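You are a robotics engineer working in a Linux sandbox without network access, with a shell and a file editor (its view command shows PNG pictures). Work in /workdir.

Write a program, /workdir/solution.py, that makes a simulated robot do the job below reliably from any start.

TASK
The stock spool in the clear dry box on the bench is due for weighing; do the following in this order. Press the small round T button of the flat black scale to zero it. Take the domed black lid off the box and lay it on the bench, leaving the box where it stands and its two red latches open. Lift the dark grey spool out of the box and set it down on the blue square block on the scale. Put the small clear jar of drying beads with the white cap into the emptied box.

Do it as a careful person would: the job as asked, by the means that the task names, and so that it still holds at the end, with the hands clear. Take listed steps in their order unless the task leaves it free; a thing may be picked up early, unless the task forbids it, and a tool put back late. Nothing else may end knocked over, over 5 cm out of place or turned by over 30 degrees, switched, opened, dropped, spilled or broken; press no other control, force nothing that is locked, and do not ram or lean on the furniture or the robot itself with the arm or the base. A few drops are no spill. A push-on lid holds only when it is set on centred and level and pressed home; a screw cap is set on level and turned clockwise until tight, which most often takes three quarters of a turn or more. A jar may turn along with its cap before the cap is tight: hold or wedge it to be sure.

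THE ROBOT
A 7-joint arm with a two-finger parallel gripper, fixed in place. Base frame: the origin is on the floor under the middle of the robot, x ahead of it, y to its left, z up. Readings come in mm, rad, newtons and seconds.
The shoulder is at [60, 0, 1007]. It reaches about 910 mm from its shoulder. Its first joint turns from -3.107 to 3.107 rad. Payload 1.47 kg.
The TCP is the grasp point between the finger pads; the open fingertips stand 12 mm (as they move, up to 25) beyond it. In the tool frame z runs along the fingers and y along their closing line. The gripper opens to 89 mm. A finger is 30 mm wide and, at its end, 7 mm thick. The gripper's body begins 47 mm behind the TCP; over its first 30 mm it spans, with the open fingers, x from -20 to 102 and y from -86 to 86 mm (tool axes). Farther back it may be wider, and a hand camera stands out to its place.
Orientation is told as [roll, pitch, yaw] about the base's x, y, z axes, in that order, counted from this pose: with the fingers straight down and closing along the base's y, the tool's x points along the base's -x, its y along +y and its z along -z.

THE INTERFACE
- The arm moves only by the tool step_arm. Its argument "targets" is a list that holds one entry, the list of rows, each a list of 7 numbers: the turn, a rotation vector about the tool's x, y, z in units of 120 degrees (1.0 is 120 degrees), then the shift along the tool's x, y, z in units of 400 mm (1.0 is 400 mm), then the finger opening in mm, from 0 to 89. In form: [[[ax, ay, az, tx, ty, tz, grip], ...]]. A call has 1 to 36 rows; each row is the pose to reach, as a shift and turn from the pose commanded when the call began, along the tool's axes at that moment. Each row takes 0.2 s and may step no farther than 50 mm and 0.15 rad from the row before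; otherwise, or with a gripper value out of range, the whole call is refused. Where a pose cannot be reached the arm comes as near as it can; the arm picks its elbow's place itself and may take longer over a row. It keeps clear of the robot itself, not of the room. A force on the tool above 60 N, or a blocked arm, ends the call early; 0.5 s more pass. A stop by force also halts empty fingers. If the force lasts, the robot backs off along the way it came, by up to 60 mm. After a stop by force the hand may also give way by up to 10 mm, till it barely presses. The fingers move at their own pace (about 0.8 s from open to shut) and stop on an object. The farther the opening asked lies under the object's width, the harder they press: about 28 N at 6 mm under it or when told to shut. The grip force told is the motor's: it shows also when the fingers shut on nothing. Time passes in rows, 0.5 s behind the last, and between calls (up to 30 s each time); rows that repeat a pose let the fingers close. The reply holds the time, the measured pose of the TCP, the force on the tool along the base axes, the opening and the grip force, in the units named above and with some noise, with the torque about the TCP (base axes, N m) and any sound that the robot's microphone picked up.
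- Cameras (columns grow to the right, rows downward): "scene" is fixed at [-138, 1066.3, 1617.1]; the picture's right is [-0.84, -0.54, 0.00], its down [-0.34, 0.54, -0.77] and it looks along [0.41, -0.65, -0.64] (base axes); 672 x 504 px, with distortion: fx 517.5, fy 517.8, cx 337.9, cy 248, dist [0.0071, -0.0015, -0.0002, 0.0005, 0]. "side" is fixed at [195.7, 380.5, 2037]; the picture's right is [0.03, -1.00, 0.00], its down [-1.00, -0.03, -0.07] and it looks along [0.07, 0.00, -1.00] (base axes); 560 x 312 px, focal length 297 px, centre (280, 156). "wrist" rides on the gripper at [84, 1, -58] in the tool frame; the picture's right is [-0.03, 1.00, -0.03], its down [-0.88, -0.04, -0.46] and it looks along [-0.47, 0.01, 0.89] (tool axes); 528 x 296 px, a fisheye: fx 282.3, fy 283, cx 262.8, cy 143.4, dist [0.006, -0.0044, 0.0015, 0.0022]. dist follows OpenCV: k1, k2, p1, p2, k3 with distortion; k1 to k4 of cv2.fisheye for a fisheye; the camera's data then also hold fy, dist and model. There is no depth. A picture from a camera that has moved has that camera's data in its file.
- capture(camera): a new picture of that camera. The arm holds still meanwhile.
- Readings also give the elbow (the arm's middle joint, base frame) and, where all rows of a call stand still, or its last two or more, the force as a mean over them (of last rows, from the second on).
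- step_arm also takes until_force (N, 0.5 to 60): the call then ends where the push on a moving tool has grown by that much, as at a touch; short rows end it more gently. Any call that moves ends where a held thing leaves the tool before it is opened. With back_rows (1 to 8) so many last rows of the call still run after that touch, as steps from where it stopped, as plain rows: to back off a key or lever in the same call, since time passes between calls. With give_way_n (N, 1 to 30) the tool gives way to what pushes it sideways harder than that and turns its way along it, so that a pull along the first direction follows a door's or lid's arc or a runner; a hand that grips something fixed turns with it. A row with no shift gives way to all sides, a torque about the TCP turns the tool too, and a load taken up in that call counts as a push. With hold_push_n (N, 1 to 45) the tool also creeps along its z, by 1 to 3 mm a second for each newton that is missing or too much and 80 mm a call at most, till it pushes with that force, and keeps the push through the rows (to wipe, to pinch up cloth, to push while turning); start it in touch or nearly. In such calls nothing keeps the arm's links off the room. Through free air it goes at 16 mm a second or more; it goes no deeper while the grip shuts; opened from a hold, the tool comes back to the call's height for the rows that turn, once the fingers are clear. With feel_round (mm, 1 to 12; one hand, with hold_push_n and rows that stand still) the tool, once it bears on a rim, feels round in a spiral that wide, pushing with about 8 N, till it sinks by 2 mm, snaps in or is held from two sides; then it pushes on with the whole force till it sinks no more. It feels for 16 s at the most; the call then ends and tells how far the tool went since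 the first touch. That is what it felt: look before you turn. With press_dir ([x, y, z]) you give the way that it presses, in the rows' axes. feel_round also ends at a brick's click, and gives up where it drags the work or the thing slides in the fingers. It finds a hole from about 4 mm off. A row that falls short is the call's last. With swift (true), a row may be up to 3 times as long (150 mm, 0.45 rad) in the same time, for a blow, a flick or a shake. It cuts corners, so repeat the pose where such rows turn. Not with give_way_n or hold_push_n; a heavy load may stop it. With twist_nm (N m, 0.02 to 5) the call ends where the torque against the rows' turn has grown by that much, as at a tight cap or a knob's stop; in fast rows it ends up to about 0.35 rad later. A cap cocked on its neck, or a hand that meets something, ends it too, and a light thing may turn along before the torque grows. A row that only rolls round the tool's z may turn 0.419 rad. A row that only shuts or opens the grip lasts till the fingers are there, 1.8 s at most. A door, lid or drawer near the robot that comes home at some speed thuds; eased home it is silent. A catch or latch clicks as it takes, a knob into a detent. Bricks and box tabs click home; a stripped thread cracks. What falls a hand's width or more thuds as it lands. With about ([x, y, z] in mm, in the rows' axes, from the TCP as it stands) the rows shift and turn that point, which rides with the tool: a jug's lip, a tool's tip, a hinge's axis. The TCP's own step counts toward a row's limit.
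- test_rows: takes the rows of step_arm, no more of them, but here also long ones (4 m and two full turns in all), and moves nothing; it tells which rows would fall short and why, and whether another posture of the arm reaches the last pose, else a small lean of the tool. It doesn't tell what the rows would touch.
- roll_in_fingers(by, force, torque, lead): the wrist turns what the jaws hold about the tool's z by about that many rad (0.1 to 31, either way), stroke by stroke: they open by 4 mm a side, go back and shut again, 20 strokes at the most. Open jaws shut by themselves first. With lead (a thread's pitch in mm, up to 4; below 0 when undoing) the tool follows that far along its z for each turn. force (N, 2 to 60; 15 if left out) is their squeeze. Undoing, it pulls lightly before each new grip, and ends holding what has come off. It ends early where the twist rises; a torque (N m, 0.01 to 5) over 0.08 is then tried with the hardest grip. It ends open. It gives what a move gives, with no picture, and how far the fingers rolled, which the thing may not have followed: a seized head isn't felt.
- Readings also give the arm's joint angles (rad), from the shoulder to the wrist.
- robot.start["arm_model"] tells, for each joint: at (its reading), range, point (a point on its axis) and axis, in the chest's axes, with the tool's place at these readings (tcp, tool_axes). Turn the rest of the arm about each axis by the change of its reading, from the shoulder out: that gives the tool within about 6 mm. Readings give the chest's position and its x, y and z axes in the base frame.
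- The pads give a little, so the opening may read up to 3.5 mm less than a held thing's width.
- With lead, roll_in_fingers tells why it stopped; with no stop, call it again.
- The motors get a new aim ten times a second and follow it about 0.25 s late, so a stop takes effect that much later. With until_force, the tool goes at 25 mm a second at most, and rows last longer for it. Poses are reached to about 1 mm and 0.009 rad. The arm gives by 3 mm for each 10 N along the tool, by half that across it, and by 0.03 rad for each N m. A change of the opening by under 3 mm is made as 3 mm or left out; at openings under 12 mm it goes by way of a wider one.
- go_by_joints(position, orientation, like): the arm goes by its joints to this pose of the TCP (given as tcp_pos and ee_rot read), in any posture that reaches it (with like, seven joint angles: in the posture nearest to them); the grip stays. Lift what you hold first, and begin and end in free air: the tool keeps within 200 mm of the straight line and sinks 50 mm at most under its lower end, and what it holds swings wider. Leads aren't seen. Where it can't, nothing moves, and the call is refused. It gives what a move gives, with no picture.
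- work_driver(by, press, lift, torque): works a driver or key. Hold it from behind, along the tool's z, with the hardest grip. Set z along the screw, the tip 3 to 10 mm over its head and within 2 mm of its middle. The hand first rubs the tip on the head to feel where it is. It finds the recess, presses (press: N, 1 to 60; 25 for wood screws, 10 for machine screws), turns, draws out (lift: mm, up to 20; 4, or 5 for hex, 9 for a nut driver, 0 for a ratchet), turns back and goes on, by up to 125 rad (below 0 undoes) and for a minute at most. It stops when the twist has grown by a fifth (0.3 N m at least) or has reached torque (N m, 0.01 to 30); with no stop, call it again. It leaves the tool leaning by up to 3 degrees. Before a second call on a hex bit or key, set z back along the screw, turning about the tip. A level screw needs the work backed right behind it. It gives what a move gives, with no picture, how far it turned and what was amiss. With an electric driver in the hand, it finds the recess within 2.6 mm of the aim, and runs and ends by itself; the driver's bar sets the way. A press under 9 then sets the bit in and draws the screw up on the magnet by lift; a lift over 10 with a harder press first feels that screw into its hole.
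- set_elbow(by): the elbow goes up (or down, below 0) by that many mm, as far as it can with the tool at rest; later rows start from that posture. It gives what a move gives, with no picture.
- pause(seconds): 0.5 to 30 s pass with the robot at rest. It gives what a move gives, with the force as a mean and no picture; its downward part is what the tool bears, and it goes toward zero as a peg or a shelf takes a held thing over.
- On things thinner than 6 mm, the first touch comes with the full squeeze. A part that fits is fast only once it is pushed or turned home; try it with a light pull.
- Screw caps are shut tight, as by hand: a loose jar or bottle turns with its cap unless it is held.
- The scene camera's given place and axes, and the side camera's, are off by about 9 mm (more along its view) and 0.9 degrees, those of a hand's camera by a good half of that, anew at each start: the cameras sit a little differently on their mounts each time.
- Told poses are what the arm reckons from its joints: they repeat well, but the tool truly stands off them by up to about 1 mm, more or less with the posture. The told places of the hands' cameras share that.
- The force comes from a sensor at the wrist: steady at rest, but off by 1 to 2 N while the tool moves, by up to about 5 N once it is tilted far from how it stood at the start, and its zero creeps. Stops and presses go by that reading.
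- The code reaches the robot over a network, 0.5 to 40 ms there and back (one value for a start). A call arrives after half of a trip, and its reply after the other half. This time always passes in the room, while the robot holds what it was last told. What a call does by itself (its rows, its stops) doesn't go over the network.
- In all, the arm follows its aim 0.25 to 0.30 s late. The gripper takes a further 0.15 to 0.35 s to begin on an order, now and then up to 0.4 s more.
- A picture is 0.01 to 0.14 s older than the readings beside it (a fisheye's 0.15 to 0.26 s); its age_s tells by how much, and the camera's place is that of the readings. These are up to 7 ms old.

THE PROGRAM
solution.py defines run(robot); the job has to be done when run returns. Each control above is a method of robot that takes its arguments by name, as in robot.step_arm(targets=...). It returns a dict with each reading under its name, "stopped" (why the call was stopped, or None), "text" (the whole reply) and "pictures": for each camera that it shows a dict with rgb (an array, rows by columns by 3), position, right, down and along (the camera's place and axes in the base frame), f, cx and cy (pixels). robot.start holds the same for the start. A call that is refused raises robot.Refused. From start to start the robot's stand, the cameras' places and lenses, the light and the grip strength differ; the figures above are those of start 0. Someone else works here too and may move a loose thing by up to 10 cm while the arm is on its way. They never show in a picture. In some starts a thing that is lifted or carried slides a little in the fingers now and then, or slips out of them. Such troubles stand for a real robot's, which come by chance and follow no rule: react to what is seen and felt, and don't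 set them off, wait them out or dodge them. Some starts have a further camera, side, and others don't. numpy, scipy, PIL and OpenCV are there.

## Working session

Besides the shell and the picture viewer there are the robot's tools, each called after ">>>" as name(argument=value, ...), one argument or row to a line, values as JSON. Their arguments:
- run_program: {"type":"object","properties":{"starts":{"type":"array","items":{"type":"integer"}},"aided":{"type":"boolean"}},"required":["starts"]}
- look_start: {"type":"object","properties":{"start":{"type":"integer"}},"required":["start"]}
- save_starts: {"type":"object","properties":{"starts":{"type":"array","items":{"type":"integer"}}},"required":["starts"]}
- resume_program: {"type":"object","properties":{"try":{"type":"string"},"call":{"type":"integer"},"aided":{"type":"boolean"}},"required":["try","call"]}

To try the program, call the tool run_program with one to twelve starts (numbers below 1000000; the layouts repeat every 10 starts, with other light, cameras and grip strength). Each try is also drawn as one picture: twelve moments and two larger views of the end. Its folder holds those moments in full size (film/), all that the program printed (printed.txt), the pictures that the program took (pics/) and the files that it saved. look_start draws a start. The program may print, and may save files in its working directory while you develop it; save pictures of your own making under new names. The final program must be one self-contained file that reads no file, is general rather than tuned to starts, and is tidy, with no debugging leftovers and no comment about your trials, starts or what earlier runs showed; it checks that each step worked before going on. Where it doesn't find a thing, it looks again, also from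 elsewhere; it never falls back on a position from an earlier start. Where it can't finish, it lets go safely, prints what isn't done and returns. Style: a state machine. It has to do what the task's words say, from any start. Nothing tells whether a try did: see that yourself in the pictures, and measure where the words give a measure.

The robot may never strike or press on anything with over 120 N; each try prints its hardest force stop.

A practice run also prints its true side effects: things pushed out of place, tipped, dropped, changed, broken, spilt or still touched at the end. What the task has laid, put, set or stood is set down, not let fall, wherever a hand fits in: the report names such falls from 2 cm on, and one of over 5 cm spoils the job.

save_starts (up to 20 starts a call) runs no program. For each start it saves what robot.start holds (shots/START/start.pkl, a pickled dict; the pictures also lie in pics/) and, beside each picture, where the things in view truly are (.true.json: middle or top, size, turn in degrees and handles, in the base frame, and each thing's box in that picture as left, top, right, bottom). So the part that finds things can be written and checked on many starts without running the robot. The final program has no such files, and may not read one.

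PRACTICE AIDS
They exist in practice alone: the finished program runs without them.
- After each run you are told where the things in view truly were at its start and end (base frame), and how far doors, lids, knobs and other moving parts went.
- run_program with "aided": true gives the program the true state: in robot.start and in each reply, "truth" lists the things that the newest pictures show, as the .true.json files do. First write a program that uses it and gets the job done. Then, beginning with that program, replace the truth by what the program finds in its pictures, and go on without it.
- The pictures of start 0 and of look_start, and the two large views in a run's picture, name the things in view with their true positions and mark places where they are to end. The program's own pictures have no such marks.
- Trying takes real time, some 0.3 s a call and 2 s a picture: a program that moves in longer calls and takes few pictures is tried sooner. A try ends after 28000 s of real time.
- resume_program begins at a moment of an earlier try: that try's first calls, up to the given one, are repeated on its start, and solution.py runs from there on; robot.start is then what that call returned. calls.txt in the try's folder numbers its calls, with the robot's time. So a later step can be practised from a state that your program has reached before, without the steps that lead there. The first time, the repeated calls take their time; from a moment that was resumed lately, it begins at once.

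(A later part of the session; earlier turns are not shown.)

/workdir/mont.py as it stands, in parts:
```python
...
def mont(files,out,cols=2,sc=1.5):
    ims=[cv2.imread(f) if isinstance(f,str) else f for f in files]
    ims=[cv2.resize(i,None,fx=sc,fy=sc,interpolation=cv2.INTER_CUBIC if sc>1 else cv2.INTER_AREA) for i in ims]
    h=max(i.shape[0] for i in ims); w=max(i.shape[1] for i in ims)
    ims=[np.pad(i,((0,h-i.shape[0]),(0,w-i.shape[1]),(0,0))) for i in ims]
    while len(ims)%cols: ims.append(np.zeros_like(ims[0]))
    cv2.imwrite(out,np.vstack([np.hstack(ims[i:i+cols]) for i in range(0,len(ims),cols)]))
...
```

View /workdir/v/m.png

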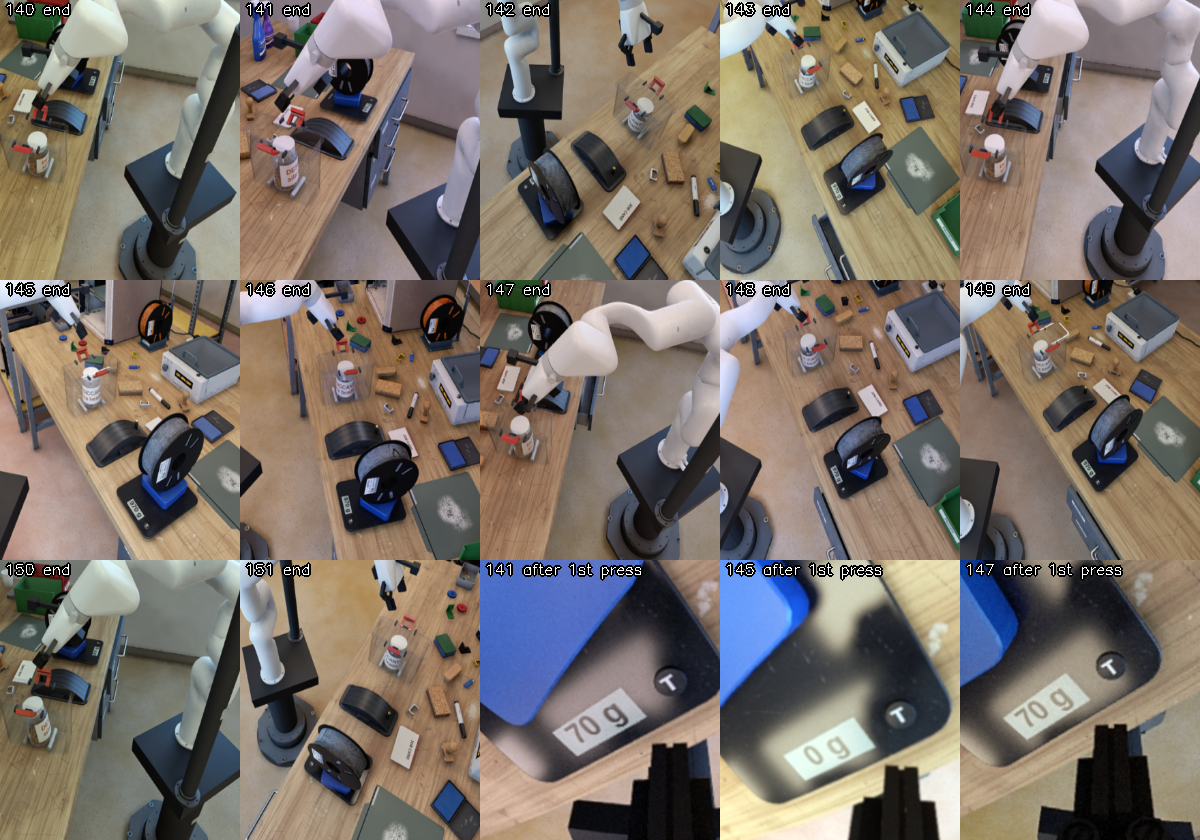

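```bash
cd /workdir && cmp solution.py runs/050_start140/solution.py && echo "same as tested" && cat > /tmp/q.py <<'E'
import sys,glob,cv2
sys.path.insert(0,'/workdir'); import mont as M
def lab(im,t): cv2.putText(im,t,(4,14),0,0.5,(0,0,0),3); cv2.putText(im,t,(4,14),0,0.5,(255,255,255),1); return im
ims=[]
for d in sorted(glob.glob('/workdir/runs/050_*')):
    fs=[f for f in sorted(glob.glob(d+'/film/*')) if 'wrist' not in f and f.endswith(('png','jpg'))]
    im=cv2.imread(fs[11] if len(fs)>11 else fs[-1]); h,w=im.shape[:2]
    ims.append(lab(cv2.resize(im[int(.15*h):,int(.3*w):int(.85*w)],(240,280)),d.split('start')[1]+' end'))
for s in (141,145,147):
    im=cv2.imread(sorted(glob.glob(f'/workdir/runs/050_start{s}/pics/*_wrist.png'))[12]); h,w=im.shape[:2]
    ims.append(lab(cv2.resize(im[int(.1*h):,int(.15*w):int(.6*w)],(240,280)),f'{s} after 1st press'))
M.mont(ims,'/workdir/v/m.png',5,1.0)
E
python3 /tmp/q.py; ls runs/050_start142/pics/*.png | sed 's#.*/##' | tr '\n' ' '; echo; ls runs/050_start140/pics/*.png | sed 's#.*/##' | tr '\n' ' '; echo; grep -n '#' solution.py | grep -v -- '# --' | cut -c1-130; grep -n "print(" solution.py
```

```text
same as tested
000_scene.png 000_side.png 000_wrist.png 003_wrist.png 007_wrist.png 010_wrist.png 014_wrist.png 017_wrist.png 022_wrist.png 025_wrist.png 029_wrist.png 033_wrist.png 037_wrist.png 040_wrist.png 047_wrist.png 054_wrist.png 062_wrist.png 066_wrist.png 069_wrist.png 091_wrist.png 094_wrist.png 098_wrist.png 101_wrist.png 105_wrist.png 114_wrist.png 115_scene.png 120_scene.png 123_wrist.png 124_scene.png 134_wrist.png 138_wrist.png 142_wrist.png 146_wrist.png 149_wrist.png 159_wrist.png 160_wrist.png 173_wrist.png 
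000_scene.png 000_side.png 000_wrist.png 003_wrist.png 007_wrist.png 010_wrist.png 014_wrist.png 017_wrist.png 022_wrist.png 026_wrist.png 030_wrist.png 033_wrist.png 041_wrist.png 045_wrist.png 051_wrist.png 059_wrist.png 063_wrist.png 066_wrist.png 070_wrist.png 091_wrist.png 094_wrist.png 098_wrist.png 101_wrist.png 105_wrist.png 114_wrist.png 116_wrist.png 117_scene.png 122_scene.png 128_wrist.png 132_wrist.png 136_wrist.png 140_wrist.png 143_wrist.png 153_wrist.png 154_wrist.png 170_wrist.png 
406:# Scale, block and box have their origins on the bench and x along their length.
415:# The lid's origin is under the middle of its rim; x points to the filament port on its dome.
422:# The spool's origin is its middle, and y its axle.
426:# The jar's origin is the middle of its cap's top.
1114:                print("The lid fell onto the bench and could not be set down anew.")
1410:        print(f"Not done: {', '.join(undone)} ({reason}).")
```

View /workdir/v/m.png

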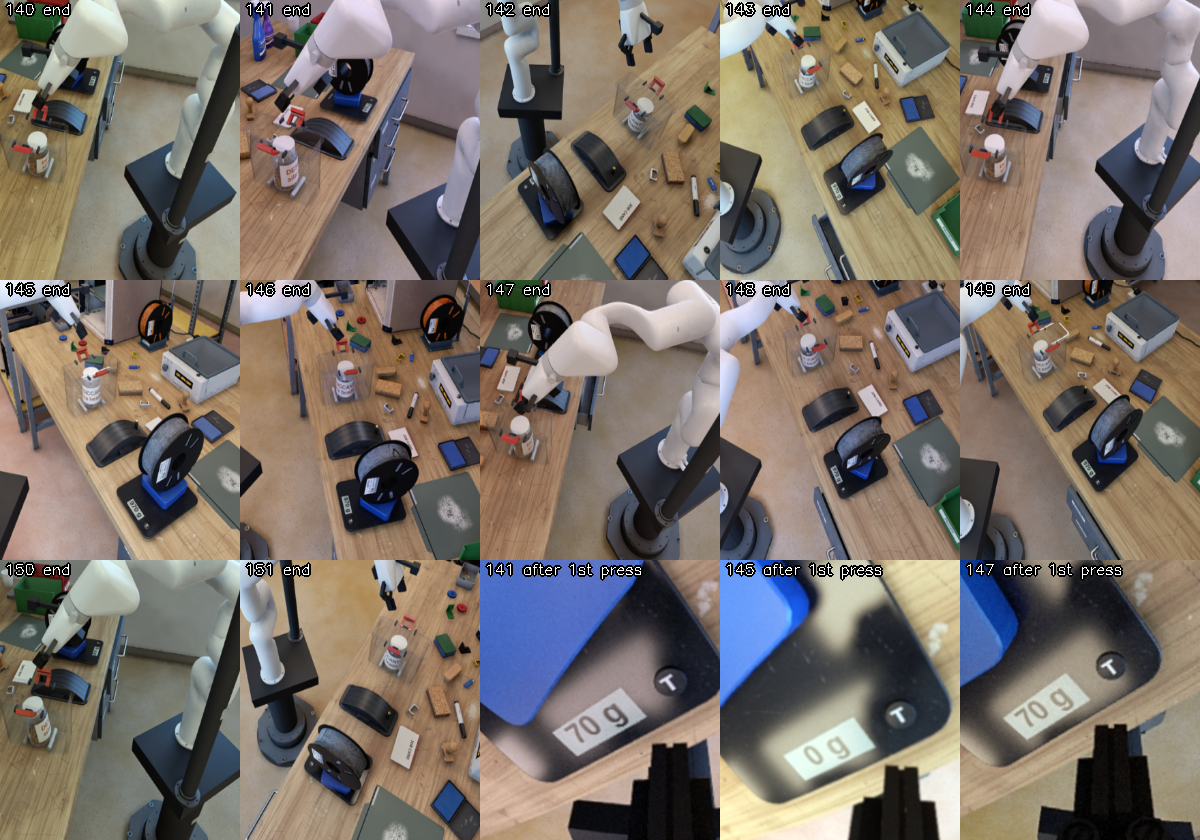

